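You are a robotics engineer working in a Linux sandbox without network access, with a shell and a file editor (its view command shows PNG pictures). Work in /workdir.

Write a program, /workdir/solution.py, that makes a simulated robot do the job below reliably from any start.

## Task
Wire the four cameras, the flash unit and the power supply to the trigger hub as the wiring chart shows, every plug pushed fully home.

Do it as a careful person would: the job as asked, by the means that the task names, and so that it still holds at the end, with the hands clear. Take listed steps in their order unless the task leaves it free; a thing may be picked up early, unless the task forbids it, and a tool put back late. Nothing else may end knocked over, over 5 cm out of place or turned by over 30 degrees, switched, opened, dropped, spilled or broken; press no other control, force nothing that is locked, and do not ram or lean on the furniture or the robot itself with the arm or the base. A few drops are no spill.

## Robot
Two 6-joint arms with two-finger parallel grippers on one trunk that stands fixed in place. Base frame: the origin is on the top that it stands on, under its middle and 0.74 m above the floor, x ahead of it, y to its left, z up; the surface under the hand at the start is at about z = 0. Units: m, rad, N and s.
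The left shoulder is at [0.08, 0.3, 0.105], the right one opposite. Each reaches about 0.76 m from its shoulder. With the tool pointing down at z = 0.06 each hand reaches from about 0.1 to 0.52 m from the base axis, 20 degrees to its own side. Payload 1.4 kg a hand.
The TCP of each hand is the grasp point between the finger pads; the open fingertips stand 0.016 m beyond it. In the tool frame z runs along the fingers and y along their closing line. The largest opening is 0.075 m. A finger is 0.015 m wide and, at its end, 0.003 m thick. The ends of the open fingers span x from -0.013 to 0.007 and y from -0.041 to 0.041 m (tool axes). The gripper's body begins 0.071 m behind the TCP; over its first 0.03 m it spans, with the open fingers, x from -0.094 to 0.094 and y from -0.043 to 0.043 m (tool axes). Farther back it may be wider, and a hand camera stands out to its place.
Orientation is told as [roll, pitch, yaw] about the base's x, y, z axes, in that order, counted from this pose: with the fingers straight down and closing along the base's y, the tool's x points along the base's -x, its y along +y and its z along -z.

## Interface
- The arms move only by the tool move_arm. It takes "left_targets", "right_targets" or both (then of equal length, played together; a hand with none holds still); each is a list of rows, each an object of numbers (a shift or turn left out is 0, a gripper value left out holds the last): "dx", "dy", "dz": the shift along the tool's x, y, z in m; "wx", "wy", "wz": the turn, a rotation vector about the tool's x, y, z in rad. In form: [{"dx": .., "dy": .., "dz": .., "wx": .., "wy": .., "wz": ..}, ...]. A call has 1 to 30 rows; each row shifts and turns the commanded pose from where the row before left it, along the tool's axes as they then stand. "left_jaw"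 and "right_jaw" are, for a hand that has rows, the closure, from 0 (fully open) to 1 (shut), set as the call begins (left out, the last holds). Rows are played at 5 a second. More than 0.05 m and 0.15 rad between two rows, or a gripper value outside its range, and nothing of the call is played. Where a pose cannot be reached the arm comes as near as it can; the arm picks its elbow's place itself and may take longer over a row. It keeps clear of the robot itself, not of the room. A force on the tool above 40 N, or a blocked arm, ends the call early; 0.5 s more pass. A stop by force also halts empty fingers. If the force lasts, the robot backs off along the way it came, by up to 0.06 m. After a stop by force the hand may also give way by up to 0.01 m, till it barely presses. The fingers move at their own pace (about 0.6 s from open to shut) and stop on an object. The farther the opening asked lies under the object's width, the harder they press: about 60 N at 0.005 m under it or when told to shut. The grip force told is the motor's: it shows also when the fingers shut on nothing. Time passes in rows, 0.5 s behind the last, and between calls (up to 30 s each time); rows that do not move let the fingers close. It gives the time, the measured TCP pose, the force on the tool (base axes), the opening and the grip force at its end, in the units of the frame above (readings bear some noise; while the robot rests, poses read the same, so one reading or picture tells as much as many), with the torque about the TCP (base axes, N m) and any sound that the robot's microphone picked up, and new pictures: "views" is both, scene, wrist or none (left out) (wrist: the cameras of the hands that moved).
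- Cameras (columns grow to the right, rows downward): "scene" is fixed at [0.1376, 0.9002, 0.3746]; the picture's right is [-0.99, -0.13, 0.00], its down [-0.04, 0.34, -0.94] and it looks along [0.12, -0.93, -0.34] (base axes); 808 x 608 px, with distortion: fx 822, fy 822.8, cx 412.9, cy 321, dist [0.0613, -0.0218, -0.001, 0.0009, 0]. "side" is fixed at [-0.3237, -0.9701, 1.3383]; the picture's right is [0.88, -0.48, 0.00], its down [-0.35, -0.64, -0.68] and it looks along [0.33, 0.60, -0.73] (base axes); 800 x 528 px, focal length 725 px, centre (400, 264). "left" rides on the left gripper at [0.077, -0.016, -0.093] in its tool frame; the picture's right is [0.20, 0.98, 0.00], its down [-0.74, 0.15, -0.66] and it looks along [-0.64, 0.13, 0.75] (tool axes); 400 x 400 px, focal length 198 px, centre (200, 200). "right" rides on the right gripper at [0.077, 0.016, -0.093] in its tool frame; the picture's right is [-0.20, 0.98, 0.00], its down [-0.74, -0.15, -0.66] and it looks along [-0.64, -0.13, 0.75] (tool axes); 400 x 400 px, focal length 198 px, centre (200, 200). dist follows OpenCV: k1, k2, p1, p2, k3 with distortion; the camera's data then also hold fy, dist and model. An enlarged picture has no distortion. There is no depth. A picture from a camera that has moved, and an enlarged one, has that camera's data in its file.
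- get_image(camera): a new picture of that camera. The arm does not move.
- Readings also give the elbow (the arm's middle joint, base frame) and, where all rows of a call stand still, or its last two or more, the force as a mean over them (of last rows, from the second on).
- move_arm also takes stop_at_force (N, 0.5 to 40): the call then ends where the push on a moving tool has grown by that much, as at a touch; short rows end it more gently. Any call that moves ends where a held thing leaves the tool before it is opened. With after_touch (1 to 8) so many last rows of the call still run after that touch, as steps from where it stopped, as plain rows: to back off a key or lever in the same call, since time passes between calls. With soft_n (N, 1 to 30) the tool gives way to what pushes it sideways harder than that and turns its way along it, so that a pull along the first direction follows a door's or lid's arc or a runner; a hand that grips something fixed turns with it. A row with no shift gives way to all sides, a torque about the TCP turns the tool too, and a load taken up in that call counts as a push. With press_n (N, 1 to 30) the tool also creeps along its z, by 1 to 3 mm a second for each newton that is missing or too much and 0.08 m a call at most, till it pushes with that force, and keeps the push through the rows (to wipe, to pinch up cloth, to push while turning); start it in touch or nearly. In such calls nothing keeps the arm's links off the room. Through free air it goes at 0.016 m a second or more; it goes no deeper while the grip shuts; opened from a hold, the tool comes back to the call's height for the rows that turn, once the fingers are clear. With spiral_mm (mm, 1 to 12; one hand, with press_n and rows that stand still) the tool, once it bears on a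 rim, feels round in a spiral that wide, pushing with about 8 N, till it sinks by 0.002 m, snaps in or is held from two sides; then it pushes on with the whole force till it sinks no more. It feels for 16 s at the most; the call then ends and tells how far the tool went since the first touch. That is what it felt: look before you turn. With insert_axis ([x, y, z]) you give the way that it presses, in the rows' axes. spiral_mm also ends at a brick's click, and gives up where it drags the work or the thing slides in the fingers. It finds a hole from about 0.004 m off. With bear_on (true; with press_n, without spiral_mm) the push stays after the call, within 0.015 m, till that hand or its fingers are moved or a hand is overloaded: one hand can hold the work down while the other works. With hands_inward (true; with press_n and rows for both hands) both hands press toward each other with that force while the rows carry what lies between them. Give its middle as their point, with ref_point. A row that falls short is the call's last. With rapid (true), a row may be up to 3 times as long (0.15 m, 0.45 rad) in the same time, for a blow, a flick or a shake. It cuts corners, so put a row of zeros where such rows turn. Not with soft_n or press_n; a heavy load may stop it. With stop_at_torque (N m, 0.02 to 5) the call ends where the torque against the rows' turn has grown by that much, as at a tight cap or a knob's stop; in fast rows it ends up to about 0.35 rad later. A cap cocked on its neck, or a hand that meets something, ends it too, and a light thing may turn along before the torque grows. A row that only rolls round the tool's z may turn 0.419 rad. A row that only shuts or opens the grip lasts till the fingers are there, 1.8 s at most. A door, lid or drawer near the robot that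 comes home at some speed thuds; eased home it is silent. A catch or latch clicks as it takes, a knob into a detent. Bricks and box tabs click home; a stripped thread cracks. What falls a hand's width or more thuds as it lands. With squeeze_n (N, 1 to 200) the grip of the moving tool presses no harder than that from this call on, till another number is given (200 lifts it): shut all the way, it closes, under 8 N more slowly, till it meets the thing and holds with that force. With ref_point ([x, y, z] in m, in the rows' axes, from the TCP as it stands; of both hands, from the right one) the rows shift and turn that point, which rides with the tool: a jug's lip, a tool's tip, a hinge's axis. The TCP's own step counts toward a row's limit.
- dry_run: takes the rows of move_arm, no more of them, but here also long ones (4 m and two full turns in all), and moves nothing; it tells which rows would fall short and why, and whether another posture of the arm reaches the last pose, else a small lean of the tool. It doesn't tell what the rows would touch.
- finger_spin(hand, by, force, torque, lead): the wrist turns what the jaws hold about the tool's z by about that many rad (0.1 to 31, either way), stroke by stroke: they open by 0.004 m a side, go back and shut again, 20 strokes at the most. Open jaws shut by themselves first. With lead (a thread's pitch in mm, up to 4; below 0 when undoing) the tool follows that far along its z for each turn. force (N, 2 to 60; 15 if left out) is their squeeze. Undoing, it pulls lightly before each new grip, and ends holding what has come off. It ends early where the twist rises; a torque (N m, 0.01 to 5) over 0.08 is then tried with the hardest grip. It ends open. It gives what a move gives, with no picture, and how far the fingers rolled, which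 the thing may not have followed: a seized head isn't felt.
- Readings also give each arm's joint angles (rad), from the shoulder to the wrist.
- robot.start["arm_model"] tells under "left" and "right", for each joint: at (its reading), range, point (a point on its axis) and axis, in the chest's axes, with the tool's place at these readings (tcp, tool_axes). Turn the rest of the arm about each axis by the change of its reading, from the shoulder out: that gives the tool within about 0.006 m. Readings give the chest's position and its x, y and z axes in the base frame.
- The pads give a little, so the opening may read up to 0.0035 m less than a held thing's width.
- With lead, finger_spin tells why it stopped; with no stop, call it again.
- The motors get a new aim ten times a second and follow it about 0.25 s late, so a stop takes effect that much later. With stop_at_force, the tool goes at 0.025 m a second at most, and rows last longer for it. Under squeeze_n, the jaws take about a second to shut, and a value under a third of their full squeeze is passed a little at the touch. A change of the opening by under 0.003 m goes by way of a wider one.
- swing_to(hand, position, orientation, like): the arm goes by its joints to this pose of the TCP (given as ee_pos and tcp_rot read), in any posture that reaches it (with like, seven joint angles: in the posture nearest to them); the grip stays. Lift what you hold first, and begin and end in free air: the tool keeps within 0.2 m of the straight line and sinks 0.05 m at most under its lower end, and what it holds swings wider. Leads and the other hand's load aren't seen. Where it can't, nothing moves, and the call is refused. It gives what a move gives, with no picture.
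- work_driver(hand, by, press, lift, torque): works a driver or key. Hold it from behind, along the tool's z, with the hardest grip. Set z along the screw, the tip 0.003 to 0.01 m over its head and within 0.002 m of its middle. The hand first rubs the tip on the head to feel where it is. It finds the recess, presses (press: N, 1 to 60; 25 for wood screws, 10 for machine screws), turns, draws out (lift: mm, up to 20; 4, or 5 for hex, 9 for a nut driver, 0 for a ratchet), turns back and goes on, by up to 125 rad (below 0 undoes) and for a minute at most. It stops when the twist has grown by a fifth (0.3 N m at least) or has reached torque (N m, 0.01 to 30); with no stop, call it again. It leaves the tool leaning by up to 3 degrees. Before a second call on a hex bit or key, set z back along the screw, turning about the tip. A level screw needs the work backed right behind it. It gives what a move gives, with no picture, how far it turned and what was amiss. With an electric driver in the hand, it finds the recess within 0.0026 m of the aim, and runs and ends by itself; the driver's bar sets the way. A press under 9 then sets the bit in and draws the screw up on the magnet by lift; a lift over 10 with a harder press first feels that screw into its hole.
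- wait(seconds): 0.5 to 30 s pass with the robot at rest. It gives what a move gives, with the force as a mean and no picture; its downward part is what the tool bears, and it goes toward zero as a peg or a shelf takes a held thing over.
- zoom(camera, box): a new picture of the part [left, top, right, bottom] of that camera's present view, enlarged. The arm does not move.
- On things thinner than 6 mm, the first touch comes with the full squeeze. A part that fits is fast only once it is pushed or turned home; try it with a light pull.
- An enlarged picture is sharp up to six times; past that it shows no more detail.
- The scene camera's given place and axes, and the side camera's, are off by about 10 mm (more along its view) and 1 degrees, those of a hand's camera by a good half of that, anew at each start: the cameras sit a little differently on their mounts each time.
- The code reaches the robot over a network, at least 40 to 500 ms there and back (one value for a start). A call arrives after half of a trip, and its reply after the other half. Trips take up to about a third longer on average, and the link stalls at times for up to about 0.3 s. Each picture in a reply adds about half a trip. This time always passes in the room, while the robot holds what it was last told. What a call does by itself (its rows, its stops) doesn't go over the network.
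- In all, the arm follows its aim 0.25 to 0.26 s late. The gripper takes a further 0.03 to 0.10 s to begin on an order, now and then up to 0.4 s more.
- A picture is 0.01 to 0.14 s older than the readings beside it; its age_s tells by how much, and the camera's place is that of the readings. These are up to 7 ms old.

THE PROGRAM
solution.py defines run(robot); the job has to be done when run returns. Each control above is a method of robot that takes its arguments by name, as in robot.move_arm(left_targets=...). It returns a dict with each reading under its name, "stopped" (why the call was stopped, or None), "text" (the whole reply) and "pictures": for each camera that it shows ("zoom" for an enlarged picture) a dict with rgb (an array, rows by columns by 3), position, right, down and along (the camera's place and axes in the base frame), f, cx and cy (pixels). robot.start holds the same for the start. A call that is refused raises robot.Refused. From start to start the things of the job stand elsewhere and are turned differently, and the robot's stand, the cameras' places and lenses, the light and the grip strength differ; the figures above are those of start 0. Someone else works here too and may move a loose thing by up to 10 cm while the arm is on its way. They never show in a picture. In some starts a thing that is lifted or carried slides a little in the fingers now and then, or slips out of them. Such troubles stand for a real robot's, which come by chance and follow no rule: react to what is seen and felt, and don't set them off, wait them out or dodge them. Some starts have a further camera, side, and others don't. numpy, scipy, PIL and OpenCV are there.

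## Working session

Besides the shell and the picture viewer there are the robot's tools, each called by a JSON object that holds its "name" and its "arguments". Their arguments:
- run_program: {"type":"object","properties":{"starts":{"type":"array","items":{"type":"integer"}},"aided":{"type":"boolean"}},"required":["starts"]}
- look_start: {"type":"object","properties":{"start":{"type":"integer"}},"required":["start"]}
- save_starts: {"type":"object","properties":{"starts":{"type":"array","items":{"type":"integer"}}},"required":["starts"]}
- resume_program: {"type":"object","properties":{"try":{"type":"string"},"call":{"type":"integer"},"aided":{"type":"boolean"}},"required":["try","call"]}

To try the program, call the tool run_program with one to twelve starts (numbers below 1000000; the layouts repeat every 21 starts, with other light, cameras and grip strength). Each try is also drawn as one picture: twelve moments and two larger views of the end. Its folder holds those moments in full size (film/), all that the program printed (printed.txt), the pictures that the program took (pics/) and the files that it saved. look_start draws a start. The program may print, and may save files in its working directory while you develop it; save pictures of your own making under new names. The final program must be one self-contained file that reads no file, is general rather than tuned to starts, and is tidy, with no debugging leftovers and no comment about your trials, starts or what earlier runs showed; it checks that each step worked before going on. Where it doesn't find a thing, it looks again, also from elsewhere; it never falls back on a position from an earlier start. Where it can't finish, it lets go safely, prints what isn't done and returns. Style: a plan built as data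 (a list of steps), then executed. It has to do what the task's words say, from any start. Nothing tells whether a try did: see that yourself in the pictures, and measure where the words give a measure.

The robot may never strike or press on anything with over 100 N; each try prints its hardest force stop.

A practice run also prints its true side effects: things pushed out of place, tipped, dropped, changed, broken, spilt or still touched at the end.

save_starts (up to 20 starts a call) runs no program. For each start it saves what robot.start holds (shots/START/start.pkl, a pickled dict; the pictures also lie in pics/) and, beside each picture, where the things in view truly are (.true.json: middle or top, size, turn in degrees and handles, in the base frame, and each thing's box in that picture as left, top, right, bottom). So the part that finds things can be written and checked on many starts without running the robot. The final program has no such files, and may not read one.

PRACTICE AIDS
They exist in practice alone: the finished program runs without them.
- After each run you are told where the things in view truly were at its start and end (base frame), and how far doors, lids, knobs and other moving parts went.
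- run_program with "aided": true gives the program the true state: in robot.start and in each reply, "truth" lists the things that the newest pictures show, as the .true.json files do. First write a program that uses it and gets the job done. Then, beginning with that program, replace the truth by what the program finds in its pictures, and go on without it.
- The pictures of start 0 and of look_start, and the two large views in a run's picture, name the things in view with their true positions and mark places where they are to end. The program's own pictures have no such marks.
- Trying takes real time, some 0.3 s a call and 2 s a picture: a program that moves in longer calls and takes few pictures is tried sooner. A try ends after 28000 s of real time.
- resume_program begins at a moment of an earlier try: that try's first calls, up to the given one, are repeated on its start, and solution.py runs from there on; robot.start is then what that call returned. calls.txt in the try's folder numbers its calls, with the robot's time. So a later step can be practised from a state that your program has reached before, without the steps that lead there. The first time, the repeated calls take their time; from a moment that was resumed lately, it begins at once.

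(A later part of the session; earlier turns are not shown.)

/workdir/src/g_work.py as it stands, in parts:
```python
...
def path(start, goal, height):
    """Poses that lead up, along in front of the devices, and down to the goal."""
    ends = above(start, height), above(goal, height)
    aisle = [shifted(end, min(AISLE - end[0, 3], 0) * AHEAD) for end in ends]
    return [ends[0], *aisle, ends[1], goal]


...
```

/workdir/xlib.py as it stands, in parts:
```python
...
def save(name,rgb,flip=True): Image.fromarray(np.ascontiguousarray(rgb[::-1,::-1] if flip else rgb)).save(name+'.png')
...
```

{"name": "run_program", "arguments": {"starts": [1000,1001,1002,1003,1004,1005,1006,1007,1008,1009,1010,1011], "aided": false}}

```text
start 1000: the program ran to its end; ended at 1540 s after 934 calls; force stops 0; side effects: none; picture: runs/040_start1000/film.png
truly, at the start (base frame, m): power lead middle [0.293, 0.271, 0.003]; power plug middle [0.373, 0.297, 0.006], turned -62.0 degrees; power plug middle [0.405, 0.237, 0.006], turned -62.0 degrees; sync lead middle [0.278, -0.282, 0.004]; sync plug middle [0.39, -0.272, 0.006], turned -102.0 degrees; sync plug middle [0.374, -0.338, 0.006], turned -104.0 degrees; data lead middle [0.177, 0.244, 0.003]; data plug middle [0.286, 0.237, 0.006], turned -111.0 degrees; data plug middle [0.262, 0.174, 0.006], turned -111.0 degrees; data lead middle [0.27, 0.143, 0.003]; data plug middle [0.383, 0.172, 0.006], turned -125.0 degrees; data plug middle [0.344, 0.116, 0.006], turned -125.0 degrees; data lead middle [0.271, 0.027, 0.003]; data plug middle [0.38, 0.018, 0.006], turned -113.0 degrees; data plug middle [0.354, -0.045, 0.006], turned -113.0 degrees; data lead middle [0.236, -0.208, 0.003]
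truly, at the end (base frame, m): power lead middle [0.335, 0.257, 0.028]; power plug middle [0.421, 0.34, 0.05], turned -90.0 degrees; power plug middle [0.421, 0.14, 0.05], turned -90.0 degrees; sync lead middle [0.328, -0.159, 0.03]; sync plug middle [0.423, -0.06, 0.05], turned -90.0 degrees; sync plug middle [0.423, -0.26, 0.049], turned -91.0 degrees; data lead middle [0.326, 0.184, 0.025]; data plug middle [0.421, 0.268, 0.05], turned -90.0 degrees; data plug middle [0.421, 0.1, 0.05], turned -90.0 degrees; data lead middle [0.336, 0.101, 0.027]; data plug middle [0.421, 0.205, 0.05], turned -90.0 degrees; data plug middle [0.421, 0.06, 0.05], turned -90.0 degrees; data lead middle [0.321, -0.073, 0.025]; data plug middle [0.421, -0.02, 0.05], turned -90.0 degrees; data plug middle [0.421, -0.125, 0.05], turned -90.0 degrees; data lead middle [0.33, -0.083, 0.029]
make room for the lead of the green camera: the plug lies otherwise than it seemed
make room for the lead of the green camera: the plug lies otherwise than it seemed
make room for the lead of the green camera: the plug lies otherwise than it seemed
make room for the lead of the green camera: the plug lies otherwise than it seemed
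make room for the lead of the green camera: the plug lies otherwise than it seemed
make room for the lead of the green camera: the plug lies otherwise than it seemed
All six leads are plugged in.

start 1001: the program ran to its end; ended at 1473 s after 738 calls; force stops 0; side effects: none; picture: runs/040_start1001/film.png
truly, at the start (base frame, m): power lead middle [0.219, 0.286, 0.003]; power plug middle [0.325, 0.314, 0.006], turned -94.0 degrees; power plug middle [0.321, 0.246, 0.006], turned -94.0 degrees; sync lead middle [0.219, -0.275, 0.004]; sync plug middle [0.329, -0.252, 0.006], turned -95.0 degrees; sync plug middle [0.322, -0.32, 0.006], turned -97.0 degrees; data lead middle [0.177, 0.172, 0.003]; data plug middle [0.287, 0.178, 0.006], turned -105.0 degrees; data plug middle [0.269, 0.113, 0.006], turned -105.0 degrees; data lead middle [0.267, 0.135, 0.008]; data plug middle [0.375, 0.135, 0.006], turned -107.0 degrees; data plug middle [0.355, 0.07, 0.006], turned -107.0 degrees; data lead middle [0.264, 0.005, 0.003]; data plug middle [0.372, 0.022, 0.006], turned -100.0 degrees; data plug middle [0.361, -0.045, 0.006], turned -100.0 degrees; data lead middle [0.243, -0.21, 0.003]
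truly, at the end (base frame, m): power lead middle [0.329, 0.239, 0.028]; power plug middle [0.421, 0.34, 0.05], turned -90.0 degrees; power plug middle [0.421, 0.14, 0.05], turned -90.0 degrees; sync lead middle [0.328, -0.159, 0.029]; sync plug middle [0.423, -0.06, 0.05], turned -90.0 degrees; sync plug middle [0.423, -0.26, 0.049], turned -91.0 degrees; data lead middle [0.324, 0.132, 0.025]; data plug middle [0.421, 0.205, 0.05], turned -90.0 degrees; data plug middle [0.421, 0.06, 0.05], turned -90.0 degrees; data lead middle [0.326, 0.188, 0.028]; data plug middle [0.421, 0.268, 0.05], turned -90.0 degrees; data plug middle [0.421, 0.1, 0.05], turned -90.0 degrees; data lead middle [0.322, -0.075, 0.024]; data plug middle [0.421, -0.02, 0.05], turned -90.0 degrees; data plug middle [0.421, -0.125, 0.049], turned -90.0 degrees; data lead middle [0.331, -0.084, 0.028]
All six leads are plugged in.

start 1002: the program ran to its end; ended at 1227 s after 714 calls; force stops 0; side effects: none; picture: runs/040_start1002/film.png
truly, at the start (base frame, m): power lead middle [0.204, 0.357, 0.003]; power plug middle [0.313, 0.376, 0.006], turned -98.0 degrees; power plug middle [0.303, 0.308, 0.006], turned -98.0 degrees; sync lead middle [0.284, -0.363, 0.003]; sync plug middle [0.354, -0.276, 0.006], turned -57.0 degrees; sync plug middle [0.392, -0.333, 0.006], turned -57.0 degrees; data lead middle [0.183, 0.223, 0.003]; data plug middle [0.285, 0.26, 0.006], turned -88.0 degrees; data plug middle [0.288, 0.192, 0.006], turned -88.0 degrees; data lead middle [0.303, 0.127, 0.003]; data plug middle [0.384, 0.2, 0.006], turned -66.0 degrees; data plug middle [0.412, 0.138, 0.006], turned -66.0 degrees; data lead middle [0.264, -0.091, 0.004];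 data plug middle [0.333, -0.006, 0.006], turned -58.0 degrees; data plug middle [0.369, -0.064, 0.006], turned -57.0 degrees; data lead middle [0.213, -0.113, 0.003]
truly, at the end (base frame, m): power lead middle [0.329, 0.24, 0.029]; power plug middle [0.421, 0.34, 0.049], turned -90.0 degrees; power plug middle [0.421, 0.14, 0.05], turned -90.0 degrees; sync lead middle [0.328, -0.16, 0.031]; sync plug middle [0.423, -0.06, 0.05], turned -90.0 degrees; sync plug middle [0.423, -0.26, 0.049], turned -90.0 degrees; data lead middle [0.325, 0.184, 0.027]; data plug middle [0.421, 0.268, 0.05], turned -90.0 degrees; data plug middle [0.421, 0.1, 0.05], turned -90.0 degrees; data lead middle [0.324, 0.133, 0.025]; data plug middle [0.421, 0.205, 0.05], turned -90.0 degrees; data plug middle [0.421, 0.06, 0.049], turned -90.0 degrees; data lead middle [0.321, -0.073, 0.025]; data plug middle [0.421, -0.02, 0.05], turned -90.0 degrees; data plug middle [0.421, -0.125, 0.05], turned -90.0 degrees; data lead middle [0.331, -0.083, 0.03]
All six leads are plugged in.

start 1003: the program ran to its end; ended at 1336 s after 809 calls; force stops 0; side effects: none; picture: runs/040_start1003/film.png
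truly, at the start (base frame, m): power lead middle [0.35, 0.463, 0.003]; power plug middle [0.454, 0.429, 0.006], turned -126.0 degrees; power plug middle [0.414, 0.374, 0.006], turned -126.0 degrees; sync lead middle [0.279, -0.287, 0.003]; sync plug middle [0.389, -0.269, 0.006], turned -99.0 degrees; sync plug middle [0.379, -0.336, 0.006], turned -99.0 degrees; data lead middle [0.284, 0.26, 0.003]; data plug middle [0.393, 0.269, 0.006], turned -103.0 degrees; data plug middle [0.377, 0.203, 0.006], turned -103.0 degrees; data lead middle [0.278, 0.129, 0.003]; data plug middle [0.388, 0.135, 0.006], turned -105.0 degrees; data plug middle [0.37, 0.069, 0.006], turned -105.0 degrees; data lead middle [0.234, 0.003, 0.003]; data plug middle [0.34, 0.03, 0.006], turned -94.0 degrees; data plug middle [0.335, -0.038, 0.006], turned -94.0 degrees; data lead middle [0.294, -0.12, 0.003]
truly, at the end (base frame, m): power lead middle [0.329, 0.24, 0.029]; power plug middle [0.421, 0.34, 0.049], turned -90.0 degrees; power plug middle [0.421, 0.14, 0.05], turned -90.0 degrees; sync lead middle [0.328, -0.159, 0.031]; sync plug middle [0.423, -0.06, 0.05], turned -90.0 degrees; sync plug middle [0.423, -0.26, 0.049], turned -91.0 degrees; data lead middle [0.326, 0.183, 0.025]; data plug middle [0.421, 0.268, 0.05], turned -90.0 degrees; data plug middle [0.421, 0.1, 0.05], turned -90.0 degrees; data lead middle [0.324, 0.133, 0.026]; data plug middle [0.421, 0.205, 0.05], turned -90.0 degrees; data plug middle [0.421, 0.06, 0.05], turned -90.0 degrees; data lead middle [0.33, -0.084, 0.03]; data plug middle [0.421, 0.02, 0.05], turned -90.0 degrees; data plug middle [0.421, -0.188, 0.05], turned -90.0 degrees; data lead middle [0.321, -0.072, 0.026]
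All six leads are plugged in.

start 1004: the program ran to its end; ended at 1333 s after 701 calls; force stops 0; side effects: none; picture: runs/040_start1004/film.png
truly, at the start (base frame, m): power lead middle [0.224, 0.394, 0.003]; power plug middle [0.333, 0.39, 0.006], turned -110.0 degrees; power plug middle [0.31, 0.326, 0.006], turned -110.0 degrees; sync lead middle [0.227, -0.32, 0.003]; sync plug middle [0.317, -0.254, 0.006], turned -71.0 degrees; sync plug middle [0.339, -0.318, 0.006], turned -71.0 degrees; data lead middle [0.249, 0.259, 0.003]; data plug middle [0.359, 0.256, 0.006], turned -110.0 degrees; data plug middle [0.336, 0.192, 0.006], turned -110.0 degrees; data lead middle [0.275, 0.094, 0.003]; data plug middle [0.379, 0.13, 0.006], turned -89.0 degrees; data plug middle [0.38, 0.062, 0.006], turned -89.0 degrees; data lead middle [0.22, 0.019, 0.004]; data plug middle [0.331, 0.021, 0.006], turned -104.0 degrees; data plug middle [0.31, -0.042, 0.006], turned -109.0 degrees; data lead middle [0.23, -0.099, 0.003]
truly, at the end (base frame, m): power lead middle [0.328, 0.24, 0.029]; power plug middle [0.421, 0.34, 0.049], turned -90.0 degrees; power plug middle [0.421, 0.14, 0.05], turned -91.0 degrees; sync lead middle [0.328, -0.159, 0.03]; sync plug middle [0.423, -0.06, 0.05], turned -90.0 degrees; sync plug middle [0.423, -0.26, 0.05], turned -90.0 degrees; data lead middle [0.326, 0.184, 0.025]; data plug middle [0.421, 0.268, 0.05], turned -90.0 degrees; data plug middle [0.421, 0.1, 0.05], turned -90.0 degrees; data lead middle [0.324, 0.133, 0.026]; data plug middle [0.421, 0.205, 0.05], turned -90.0 degrees; data plug middle [0.421, 0.06, 0.05], turned -90.0 degrees; data lead middle [0.331, -0.084, 0.029]; data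 plug middle [0.421, 0.02, 0.05], turned -90.0 degrees; data plug middle [0.421, -0.188, 0.05], turned -90.0 degrees; data lead middle [0.321, -0.071, 0.025]
All six leads are plugged in.

start 1005: the program ran to its end; ended at 1218 s after 712 calls; force stops 0; side effects: none; picture: runs/040_start1005/film.png
truly, at the start (base frame, m): power lead middle [0.208, 0.405, 0.003]; power plug middle [0.316, 0.384, 0.006], turned -119.0 degrees; power plug middle [0.283, 0.325, 0.006], turned -119.0 degrees; sync lead middle [0.327, -0.35, 0.003]; sync plug middle [0.403, -0.268, 0.006], turned -61.0 degrees; sync plug middle [0.437, -0.327, 0.006], turned -61.0 degrees; data lead middle [0.199, 0.272, 0.003]; data plug middle [0.305, 0.244, 0.006], turned -123.0 degrees; data plug middle [0.268, 0.187, 0.006], turned -123.0 degrees; data lead middle [0.289, 0.157, 0.003]; data plug middle [0.396, 0.196, 0.006], turned -125.0 degrees; data plug middle [0.357, 0.14, 0.006], turned -125.0 degrees; data lead middle [0.265, -0.076, 0.004]; data plug middle [0.332, 0.011, 0.006], turned -54.0 degrees; data plug middle [0.37, -0.045, 0.006], turned -55.0 degrees; data lead middle [0.273, -0.155, 0.004]
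truly, at the end (base frame, m): power lead middle [0.328, 0.24, 0.029]; power plug middle [0.421, 0.34, 0.049], turned -90.0 degrees; power plug middle [0.421, 0.14, 0.05], turned -90.0 degrees; sync lead middle [0.328, -0.159, 0.031]; sync plug middle [0.423, -0.06, 0.05], turned -90.0 degrees; sync plug middle [0.423, -0.26, 0.049], turned -90.0 degrees; data lead middle [0.339, 0.153, 0.033]; data plug middle [0.421, 0.268, 0.05], turned -90.0 degrees; data plug middle [0.421, 0.1, 0.05], turned -90.0 degrees; data lead middle [0.333, 0.11, 0.027]; data plug middle [0.421, 0.205, 0.05], turned -90.0 degrees; data plug middle [0.421, 0.06, 0.05], turned -90.0 degrees; data lead middle [0.33, -0.084, 0.031]; data plug middle [0.421, 0.02, 0.05], turned -90.0 degrees; data plug middle [0.421, -0.188, 0.05], turned -90.0 degrees; data lead middle [0.321, -0.072, 0.025]
All six leads are plugged in.

start 1006: the program ran to its end; ended at 1294 s after 710 calls; force stops 0; side effects: none; picture: runs/040_start1006/film.png
truly, at the start (base frame, m): power lead middle [0.273, 0.349, 0.003]; power plug middle [0.38, 0.376, 0.006], turned -94.0 degrees; power plug middle [0.375, 0.308, 0.006], turned -94.0 degrees; sync lead middle [0.183, -0.255, 0.003]; sync plug middle [0.295, -0.244, 0.006], turned -102.0 degrees; sync plug middle [0.28, -0.311, 0.006], turned -102.0 degrees; data lead middle [0.194, 0.249, 0.004]; data plug middle [0.303, 0.253, 0.006], turned -106.0 degrees; data plug middle [0.286, 0.188, 0.006], turned -107.0 degrees; data lead middle [0.267, 0.179, 0.003]; data plug middle [0.376, 0.191, 0.006], turned -102.0 degrees; data plug middle [0.361, 0.124, 0.006], turned -102.0 degrees; data lead middle [0.283, 0.02, 0.003];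 data plug middle [0.386, 0.057, 0.006], turned -89.0 degrees; data plug middle [0.388, -0.011, 0.006], turned -89.0 degrees; data lead middle [0.179, -0.119, 0.003]
truly, at the end (base frame, m): power lead middle [0.328, 0.239, 0.03]; power plug middle [0.421, 0.34, 0.049], turned -90.0 degrees; power plug middle [0.421, 0.14, 0.049], turned -90.0 degrees; sync lead middle [0.327, -0.159, 0.03]; sync plug middle [0.422, -0.06, 0.05], turned -90.0 degrees; sync plug middle [0.423, -0.26, 0.049], turned -91.0 degrees; data lead middle [0.326, 0.173, 0.027]; data plug middle [0.421, 0.268, 0.05], turned -89.0 degrees; data plug middle [0.421, 0.1, 0.049], turned -90.0 degrees; data lead middle [0.326, 0.149, 0.026]; data plug middle [0.421, 0.205, 0.05], turned -90.0 degrees; data plug middle [0.421, 0.06, 0.05], turned -90.0 degrees; data lead middle [0.321, -0.073, 0.025]; data plug middle [0.421, -0.02, 0.05], turned -90.0 degrees; data plug middle [0.421, -0.125, 0.05], turned -90.0 degrees; data lead middle [0.33, -0.083, 0.029]
All six leads are plugged in.

start 1007: the program ran to its end; ended at 1175 s after 668 calls; force stops 0; side effects: none; picture: runs/040_start1007/film.png
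truly, at the start (base frame, m): power lead middle [0.229, 0.239, 0.003]; power plug middle [0.338, 0.258, 0.006], turned -98.0 degrees; power plug middle [0.328, 0.191, 0.006], turned -98.0 degrees; sync lead middle [0.291, -0.424, 0.003]; sync plug middle [0.39, -0.372, 0.006], turned -80.0 degrees; sync plug middle [0.402, -0.439, 0.006], turned -80.0 degrees; data lead middle [0.17, 0.096, 0.003]; data plug middle [0.277, 0.074, 0.006], turned -120.0 degrees; data plug middle [0.243, 0.015, 0.006], turned -120.0 degrees; data lead middle [0.278, 0.042, 0.003]; data plug middle [0.38, 0.097, 0.006], turned -118.0 degrees; data plug middle [0.348, 0.037, 0.006], turned -119.0 degrees; data lead middle [0.28, -0.068, 0.003]; data plug middle [0.385, -0.034, 0.006], turned -90.0 degrees; data plug middle [0.384, -0.102, 0.006], turned -90.0 degrees; data lead middle [0.239, -0.205, 0.003]
truly, at the end (base frame, m): power lead middle [0.329, 0.14, 0.029]; power plug middle [0.421, 0.24, 0.049], turned -90.0 degrees; power plug middle [0.421, 0.04, 0.05], turned -90.0 degrees; sync lead middle [0.328, -0.259, 0.03]; sync plug middle [0.423, -0.16, 0.05], turned -90.0 degrees; sync plug middle [0.423, -0.36, 0.049], turned -90.0 degrees; data lead middle [0.345, 0.048, 0.034]; data plug middle [0.421, 0.168, 0.05], turned -89.0 degrees; data plug middle [0.421, 0.0, 0.05], turned -90.0 degrees; data lead middle [0.337, 0.003, 0.027]; data plug middle [0.421, 0.105, 0.05], turned -90.0 degrees; data plug middle [0.421, -0.04, 0.05], turned -90.0 degrees; data lead middle [0.321, -0.172, 0.025]; data plug middle [0.421, -0.12, 0.049], turned -90.0 degrees; data plug middle [0.421, -0.225, 0.05], turned -90.0 degrees; data lead middle [0.331, -0.184, 0.028]
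All six leads are plugged in.

start 1008: the program ran to its end; ended at 1630 s after 794 calls; force stops 0; side effects: none; picture: runs/040_start1008/film.png
truly, at the start (base frame, m): power lead middle [0.245, 0.35, 0.003]; power plug middle [0.329, 0.421, 0.006], turned -68.0 degrees; power plug middle [0.355, 0.358, 0.006], turned -68.0 degrees; sync lead middle [0.253, -0.32, 0.003]; sync plug middle [0.356, -0.275, 0.006], turned -84.0 degrees; sync plug middle [0.362, -0.343, 0.006], turned -84.0 degrees; data lead middle [0.176, 0.259, 0.003]; data plug middle [0.284, 0.237, 0.006], turned -120.0 degrees; data plug middle [0.25, 0.178, 0.006], turned -120.0 degrees; data lead middle [0.216, 0.138, 0.003]; data plug middle [0.327, 0.121, 0.006], turned -122.0 degrees; data plug middle [0.291, 0.063, 0.006], turned -122.0 degrees; data lead middle [0.279, 0.052, 0.003]; data plug middle [0.387, 0.037, 0.006], turned -116.0 degrees; data plug middle [0.358, -0.024, 0.006], turned -116.0 degrees; data lead middle [0.256, -0.184, 0.003]
truly, at the end (base frame, m): power lead middle [0.329, 0.24, 0.029]; power plug middle [0.421, 0.34, 0.049], turned -90.0 degrees; power plug middle [0.421, 0.14, 0.05], turned -90.0 degrees; sync lead middle [0.328, -0.159, 0.03]; sync plug middle [0.423, -0.06, 0.05], turned -90.0 degrees; sync plug middle [0.423, -0.26, 0.05], turned -91.0 degrees; data lead middle [0.325, 0.184, 0.027]; data plug middle [0.421, 0.268, 0.05], turned -90.0 degrees; data plug middle [0.421, 0.1, 0.05], turned -90.0 degrees; data lead middle [0.324, 0.126, 0.025]; data plug middle [0.421, 0.205, 0.05], turned -90.0 degrees; data plug middle [0.421, 0.06, 0.049], turned -90.0 degrees; data lead middle [0.322, -0.076, 0.024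]; data plug middle [0.421, -0.02, 0.049], turned -90.0 degrees; data plug middle [0.421, -0.125, 0.05], turned -90.0 degrees; data lead middle [0.33, -0.083, 0.028]
plug in the other end of the lead of the yellow camera: the plug sits too deep in the fingers
plug in the other end of the lead of the green camera: something is in the fingers' way
plug in the other end of the lead of the green camera: the fingers did not get hold of the plug alone
All six leads are plugged in.

start 1009: the program ran to its end; ended at 1606 s after 835 calls; force stops 0; side effects: none; picture: runs/040_start1009/film.png
truly, at the start (base frame, m): power lead middle [0.277, 0.259, 0.004]; power plug middle [0.384, 0.283, 0.006], turned -95.0 degrees; power plug middle [0.377, 0.216, 0.006], turned -95.0 degrees; sync lead middle [0.196, -0.233, 0.003]; sync plug middle [0.307, -0.251, 0.006], turned -117.0 degrees; sync plug middle [0.276, -0.312, 0.006], turned -117.0 degrees; data lead middle [0.211, 0.23, 0.003]; data plug middle [0.319, 0.252, 0.006], turned -97.0 degrees; data plug middle [0.311, 0.185, 0.006], turned -97.0 degrees; data lead middle [0.285, 0.14, 0.003]; data plug middle [0.399, 0.138, 0.006], turned -116.0 degrees; data plug middle [0.369, 0.077, 0.006], turned -116.0 degrees; data lead middle [0.224, -0.013, 0.005]; data plug middle [0.334, 0.017, 0.006], turned -94.0 degrees; data plug middle [0.322, -0.049, 0.006], turned -91.0 degrees; data lead middle [0.198, -0.104, 0.004]
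truly, at the end (base frame, m): power lead middle [0.329, 0.24, 0.029]; power plug middle [0.421, 0.34, 0.05], turned -90.0 degrees; power plug middle [0.421, 0.14, 0.05], turned -90.0 degrees; sync lead middle [0.328, -0.159, 0.03]; sync plug middle [0.423, -0.06, 0.05], turned -90.0 degrees; sync plug middle [0.423, -0.26, 0.05], turned -90.0 degrees; data lead middle [0.326, 0.185, 0.025]; data plug middle [0.421, 0.268, 0.05], turned -90.0 degrees; data plug middle [0.421, 0.1, 0.05], turned -90.0 degrees; data lead middle [0.324, 0.126, 0.025]; data plug middle [0.421, 0.205, 0.05], turned -90.0 degrees; data plug middle [0.421, 0.06, 0.05], turned -90.0 degrees; data lead middle [0.321, -0.074, 0.025]; data plug middle [0.421, -0.02, 0.05], turned -90.0 degrees; data plug middle [0.421, -0.125, 0.05], turned -90.0 degrees; data lead middle [0.331, -0.083, 0.029]
plug in the other end of the lead of the blue camera: the plug lies otherwise than it seemed
All six leads are plugged in.

start 1010: the program ran to its end; ended at 1151 s after 650 calls; force stops 0; side effects: none; picture: runs/040_start1010/film.png
truly, at the start (base frame, m): power lead middle [0.273, 0.405, 0.003]; power plug middle [0.382, 0.396, 0.006], turned -113.0 degrees; power plug middle [0.355, 0.334, 0.006], turned -113.0 degrees; sync lead middle [0.305, -0.397, 0.003]; sync plug middle [0.366, -0.304, 0.006], turned -51.0 degrees; sync plug middle [0.409, -0.357, 0.006], turned -51.0 degrees; data lead middle [0.231, 0.227, 0.003]; data plug middle [0.328, 0.278, 0.006], turned -80.0 degrees; data plug middle [0.34, 0.211, 0.006], turned -80.0 degrees; data lead middle [0.266, 0.056, 0.003]; data plug middle [0.347, 0.131, 0.006], turned -65.0 degrees; data plug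 middle [0.375, 0.069, 0.006], turned -65.0 degrees; data lead middle [0.241, -0.06, 0.003]; data plug middle [0.331, 0.001, 0.006], turned -74.0 degrees; data plug middle [0.35, -0.064, 0.006], turned -74.0 degrees; data lead middle [0.213, -0.195, 0.003]
truly, at the end (base frame, m): power lead middle [0.329, 0.24, 0.029]; power plug middle [0.421, 0.34, 0.049], turned -90.0 degrees; power plug middle [0.421, 0.14, 0.049], turned -90.0 degrees; sync lead middle [0.328, -0.159, 0.03]; sync plug middle [0.423, -0.06, 0.05], turned -90.0 degrees; sync plug middle [0.423, -0.26, 0.049], turned -90.0 degrees; data lead middle [0.325, 0.184, 0.027]; data plug middle [0.421, 0.268, 0.05], turned -90.0 degrees; data plug middle [0.421, 0.1, 0.05], turned -90.0 degrees; data lead middle [0.324, 0.132, 0.025]; data plug middle [0.421, 0.205, 0.05], turned -90.0 degrees; data plug middle [0.421, 0.06, 0.05], turned -90.0 degrees; data lead middle [0.33, -0.083, 0.029]; data plug middle [0.421, 0.02, 0.05], turned -90.0 degrees; data plug middle [0.421, -0.188, 0.05], turned -90.0 degrees; data lead middle [0.321, -0.073, 0.026]
All six leads are plugged in.

start 1011: the program ran to its end; ended at 1234 s after 674 calls; force stops 0; side effects: none; picture: runs/040_start1011/film.png
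truly, at the start (base frame, m): power lead middle [0.342, 0.419, 0.003]; power plug middle [0.446, 0.455, 0.006], turned -89.0 degrees; power plug middle [0.447, 0.387, 0.006], turned -89.0 degrees; sync lead middle [0.233, -0.321, 0.003]; sync plug middle [0.329, -0.263, 0.006], turned -76.0 degrees; sync plug middle [0.345, -0.329, 0.006], turned -76.0 degrees; data lead middle [0.277, 0.152, 0.004]; data plug middle [0.34, 0.241, 0.006], turned -54.0 degrees; data plug middle [0.38, 0.186, 0.006], turned -53.0 degrees; data lead middle [0.256, 0.117, 0.004]; data plug middle [0.364, 0.115, 0.006], turned -109.0 degrees; data plug middle [0.345, 0.054, 0.006], turned -109.0 degrees; data lead middle [0.307, 0.038, 0.003]; data plug middle [0.411, 0.072, 0.006], turned -90.0 degrees; data plug middle [0.411, 0.004, 0.006], turned -90.0 degrees; data lead middle [0.261, -0.165, 0.003]
truly, at the end (base frame, m): power lead middle [0.329, 0.24, 0.029]; power plug middle [0.421, 0.34, 0.049], turned -90.0 degrees; power plug middle [0.421, 0.14, 0.05], turned -90.0 degrees; sync lead middle [0.328, -0.159, 0.031]; sync plug middle [0.423, -0.06, 0.05], turned -90.0 degrees; sync plug middle [0.423, -0.26, 0.05], turned -90.0 degrees; data lead middle [0.325, 0.184, 0.027]; data plug middle [0.421, 0.268, 0.05], turned -90.0 degrees; data plug middle [0.421, 0.1, 0.05], turned -90.0 degrees; data lead middle [0.324, 0.132, 0.026]; data plug middle [0.421, 0.205, 0.05], turned -90.0 degrees; data plug middle [0.421, 0.06, 0.05], turned -90.0 degrees; data lead middle [0.321, -0.072, 0.025]; data plug middle [0.421, -0.02, 0.05], turned -90.0 degrees; data plug middle [0.421, -0.125, 0.049], turned -90.0 degrees; data lead middle [0.33, -0.084, 0.029]
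All six leads are plugged in.
```

View /workdir/runs/040_start1000/film.png

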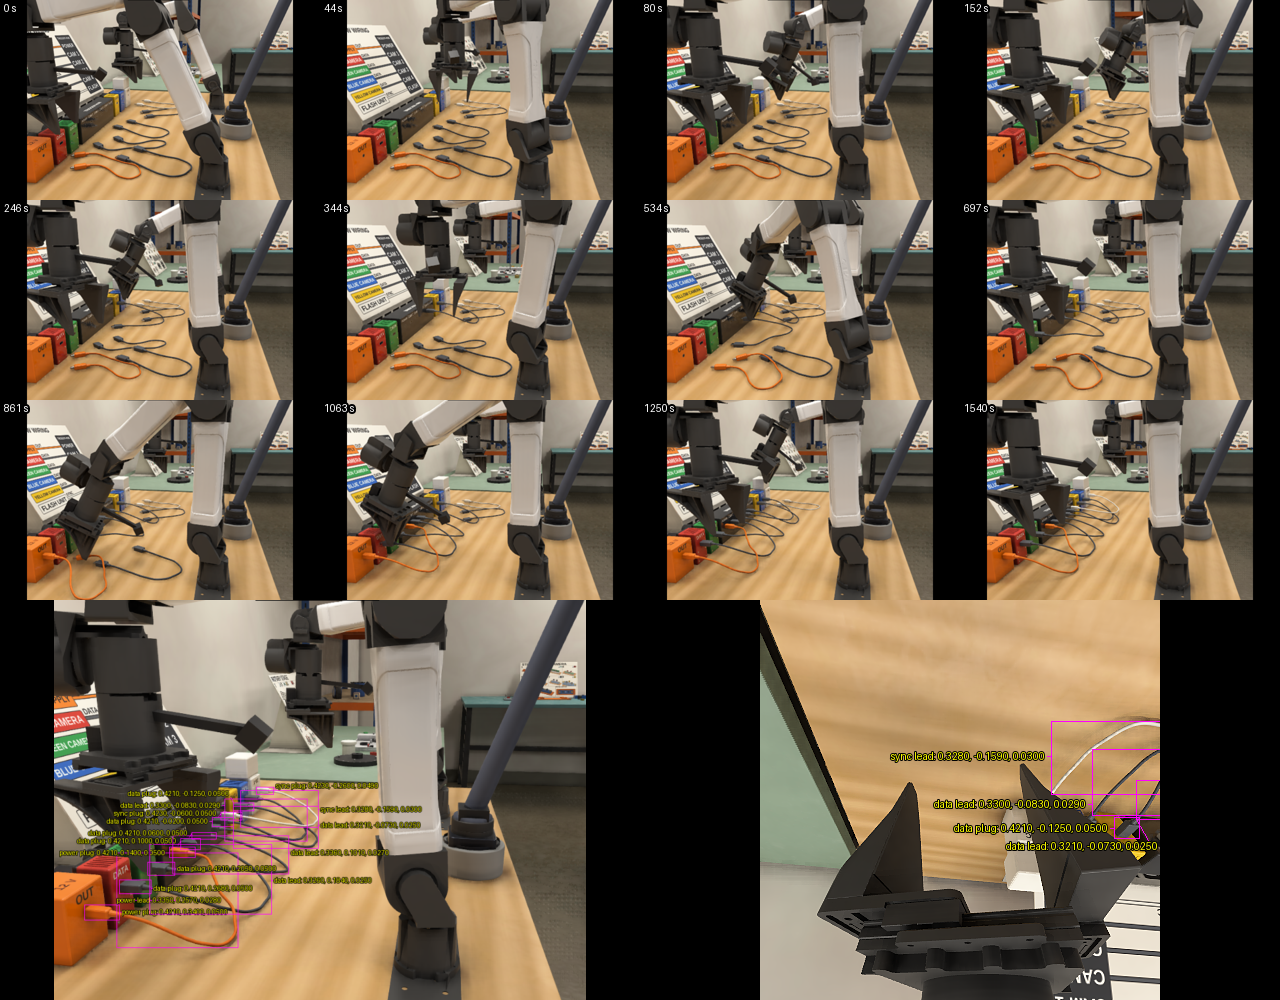

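```bash
cd /workdir; ls runs/040_start1000 runs/040_start1000/film; ls runs/040_start1000/pics | wc -l; ls runs/040_start1000/pics | tail -20; tail -5 runs/040_start1000/calls.txt | cut -c1-200; cat u44.py
```

```text
runs/040_start1000:
calls.txt
film
film.png
pics
printed.txt
solution.py

runs/040_start1000/film:
00_0s.png
01_44s.png
02_80s.png
03_152s.png
04_246s.png
05_344s.png
06_534s.png
07_697s.png
08_861s.png
09_1063s.png
10_1250s.png
11_1540s.png
512
966_zoom.json
966_zoom.png
969_zoom.json
969_zoom.png
971_zoom.json
971_zoom.png
973_zoom.json
973_zoom.png
977_zoom.json
977_zoom.png
979_zoom.json
979_zoom.png
989_zoom.json
989_zoom.png
991_zoom.json
991_zoom.png
993_zoom.json
993_zoom.png
995_zoom.json
995_zoom.png
930 1527.7 s zoom
931 1534.6 s move_arm
932 1534.9 s zoom
933 1538.1 s move_arm
934 1540.0 s move_arm
from dev import *
out=[]
for spec in sys.argv[1:]:
    run,idx=spec.split(':'); K=kept(run)
    for i in map(int,idx.split(',')):
        e=K[i]; im=overlay(e[1],e[2],e[3],0.95,f'{run[4:]} {i} {e[0]}'); out.append((255*(im/255)**0.65).astype(np.uint8))
mont(out,'v/a.png',4)
```

```bash
cd /workdir && cat > u83.py <<'E'
import sys,glob,os,numpy as np
from PIL import Image, ImageDraw
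run=sys.argv[1]; ds=sorted(glob.glob(f'runs/{run}_start*')); a,b=int(sys.argv[2]),int(sys.argv[3]); ds=ds[a:b]
n=6; S=250
M=Image.new('RGB',(n*S,len(ds)*S))
for r,d in enumerate(ds):
    fs=sorted(glob.glob(d+'/pics/*_zoom.png'),key=lambda f:int(os.path.basename(f).split('_')[0]))[-n:]
    for c,f in enumerate(fs):
        im=np.asarray(Image.open(f).convert('RGB').resize((S,S),Image.LANCZOS))/255.
        im=Image.fromarray((255*im**0.6).astype(np.uint8)); ImageDraw.Draw(im).text((3,3),d.split('start')[1]+' '+os.path.basename(f)[:4],fill=(255,0,255)); M.paste(im,(c*S,r*S))
M.save(sys.argv[4])
E
rm -f v/a.png v/b.png; python u83.py 040 0 6 v/a.png; python u83.py 040 6 12 v/b.png
```

```text
(no output)
```

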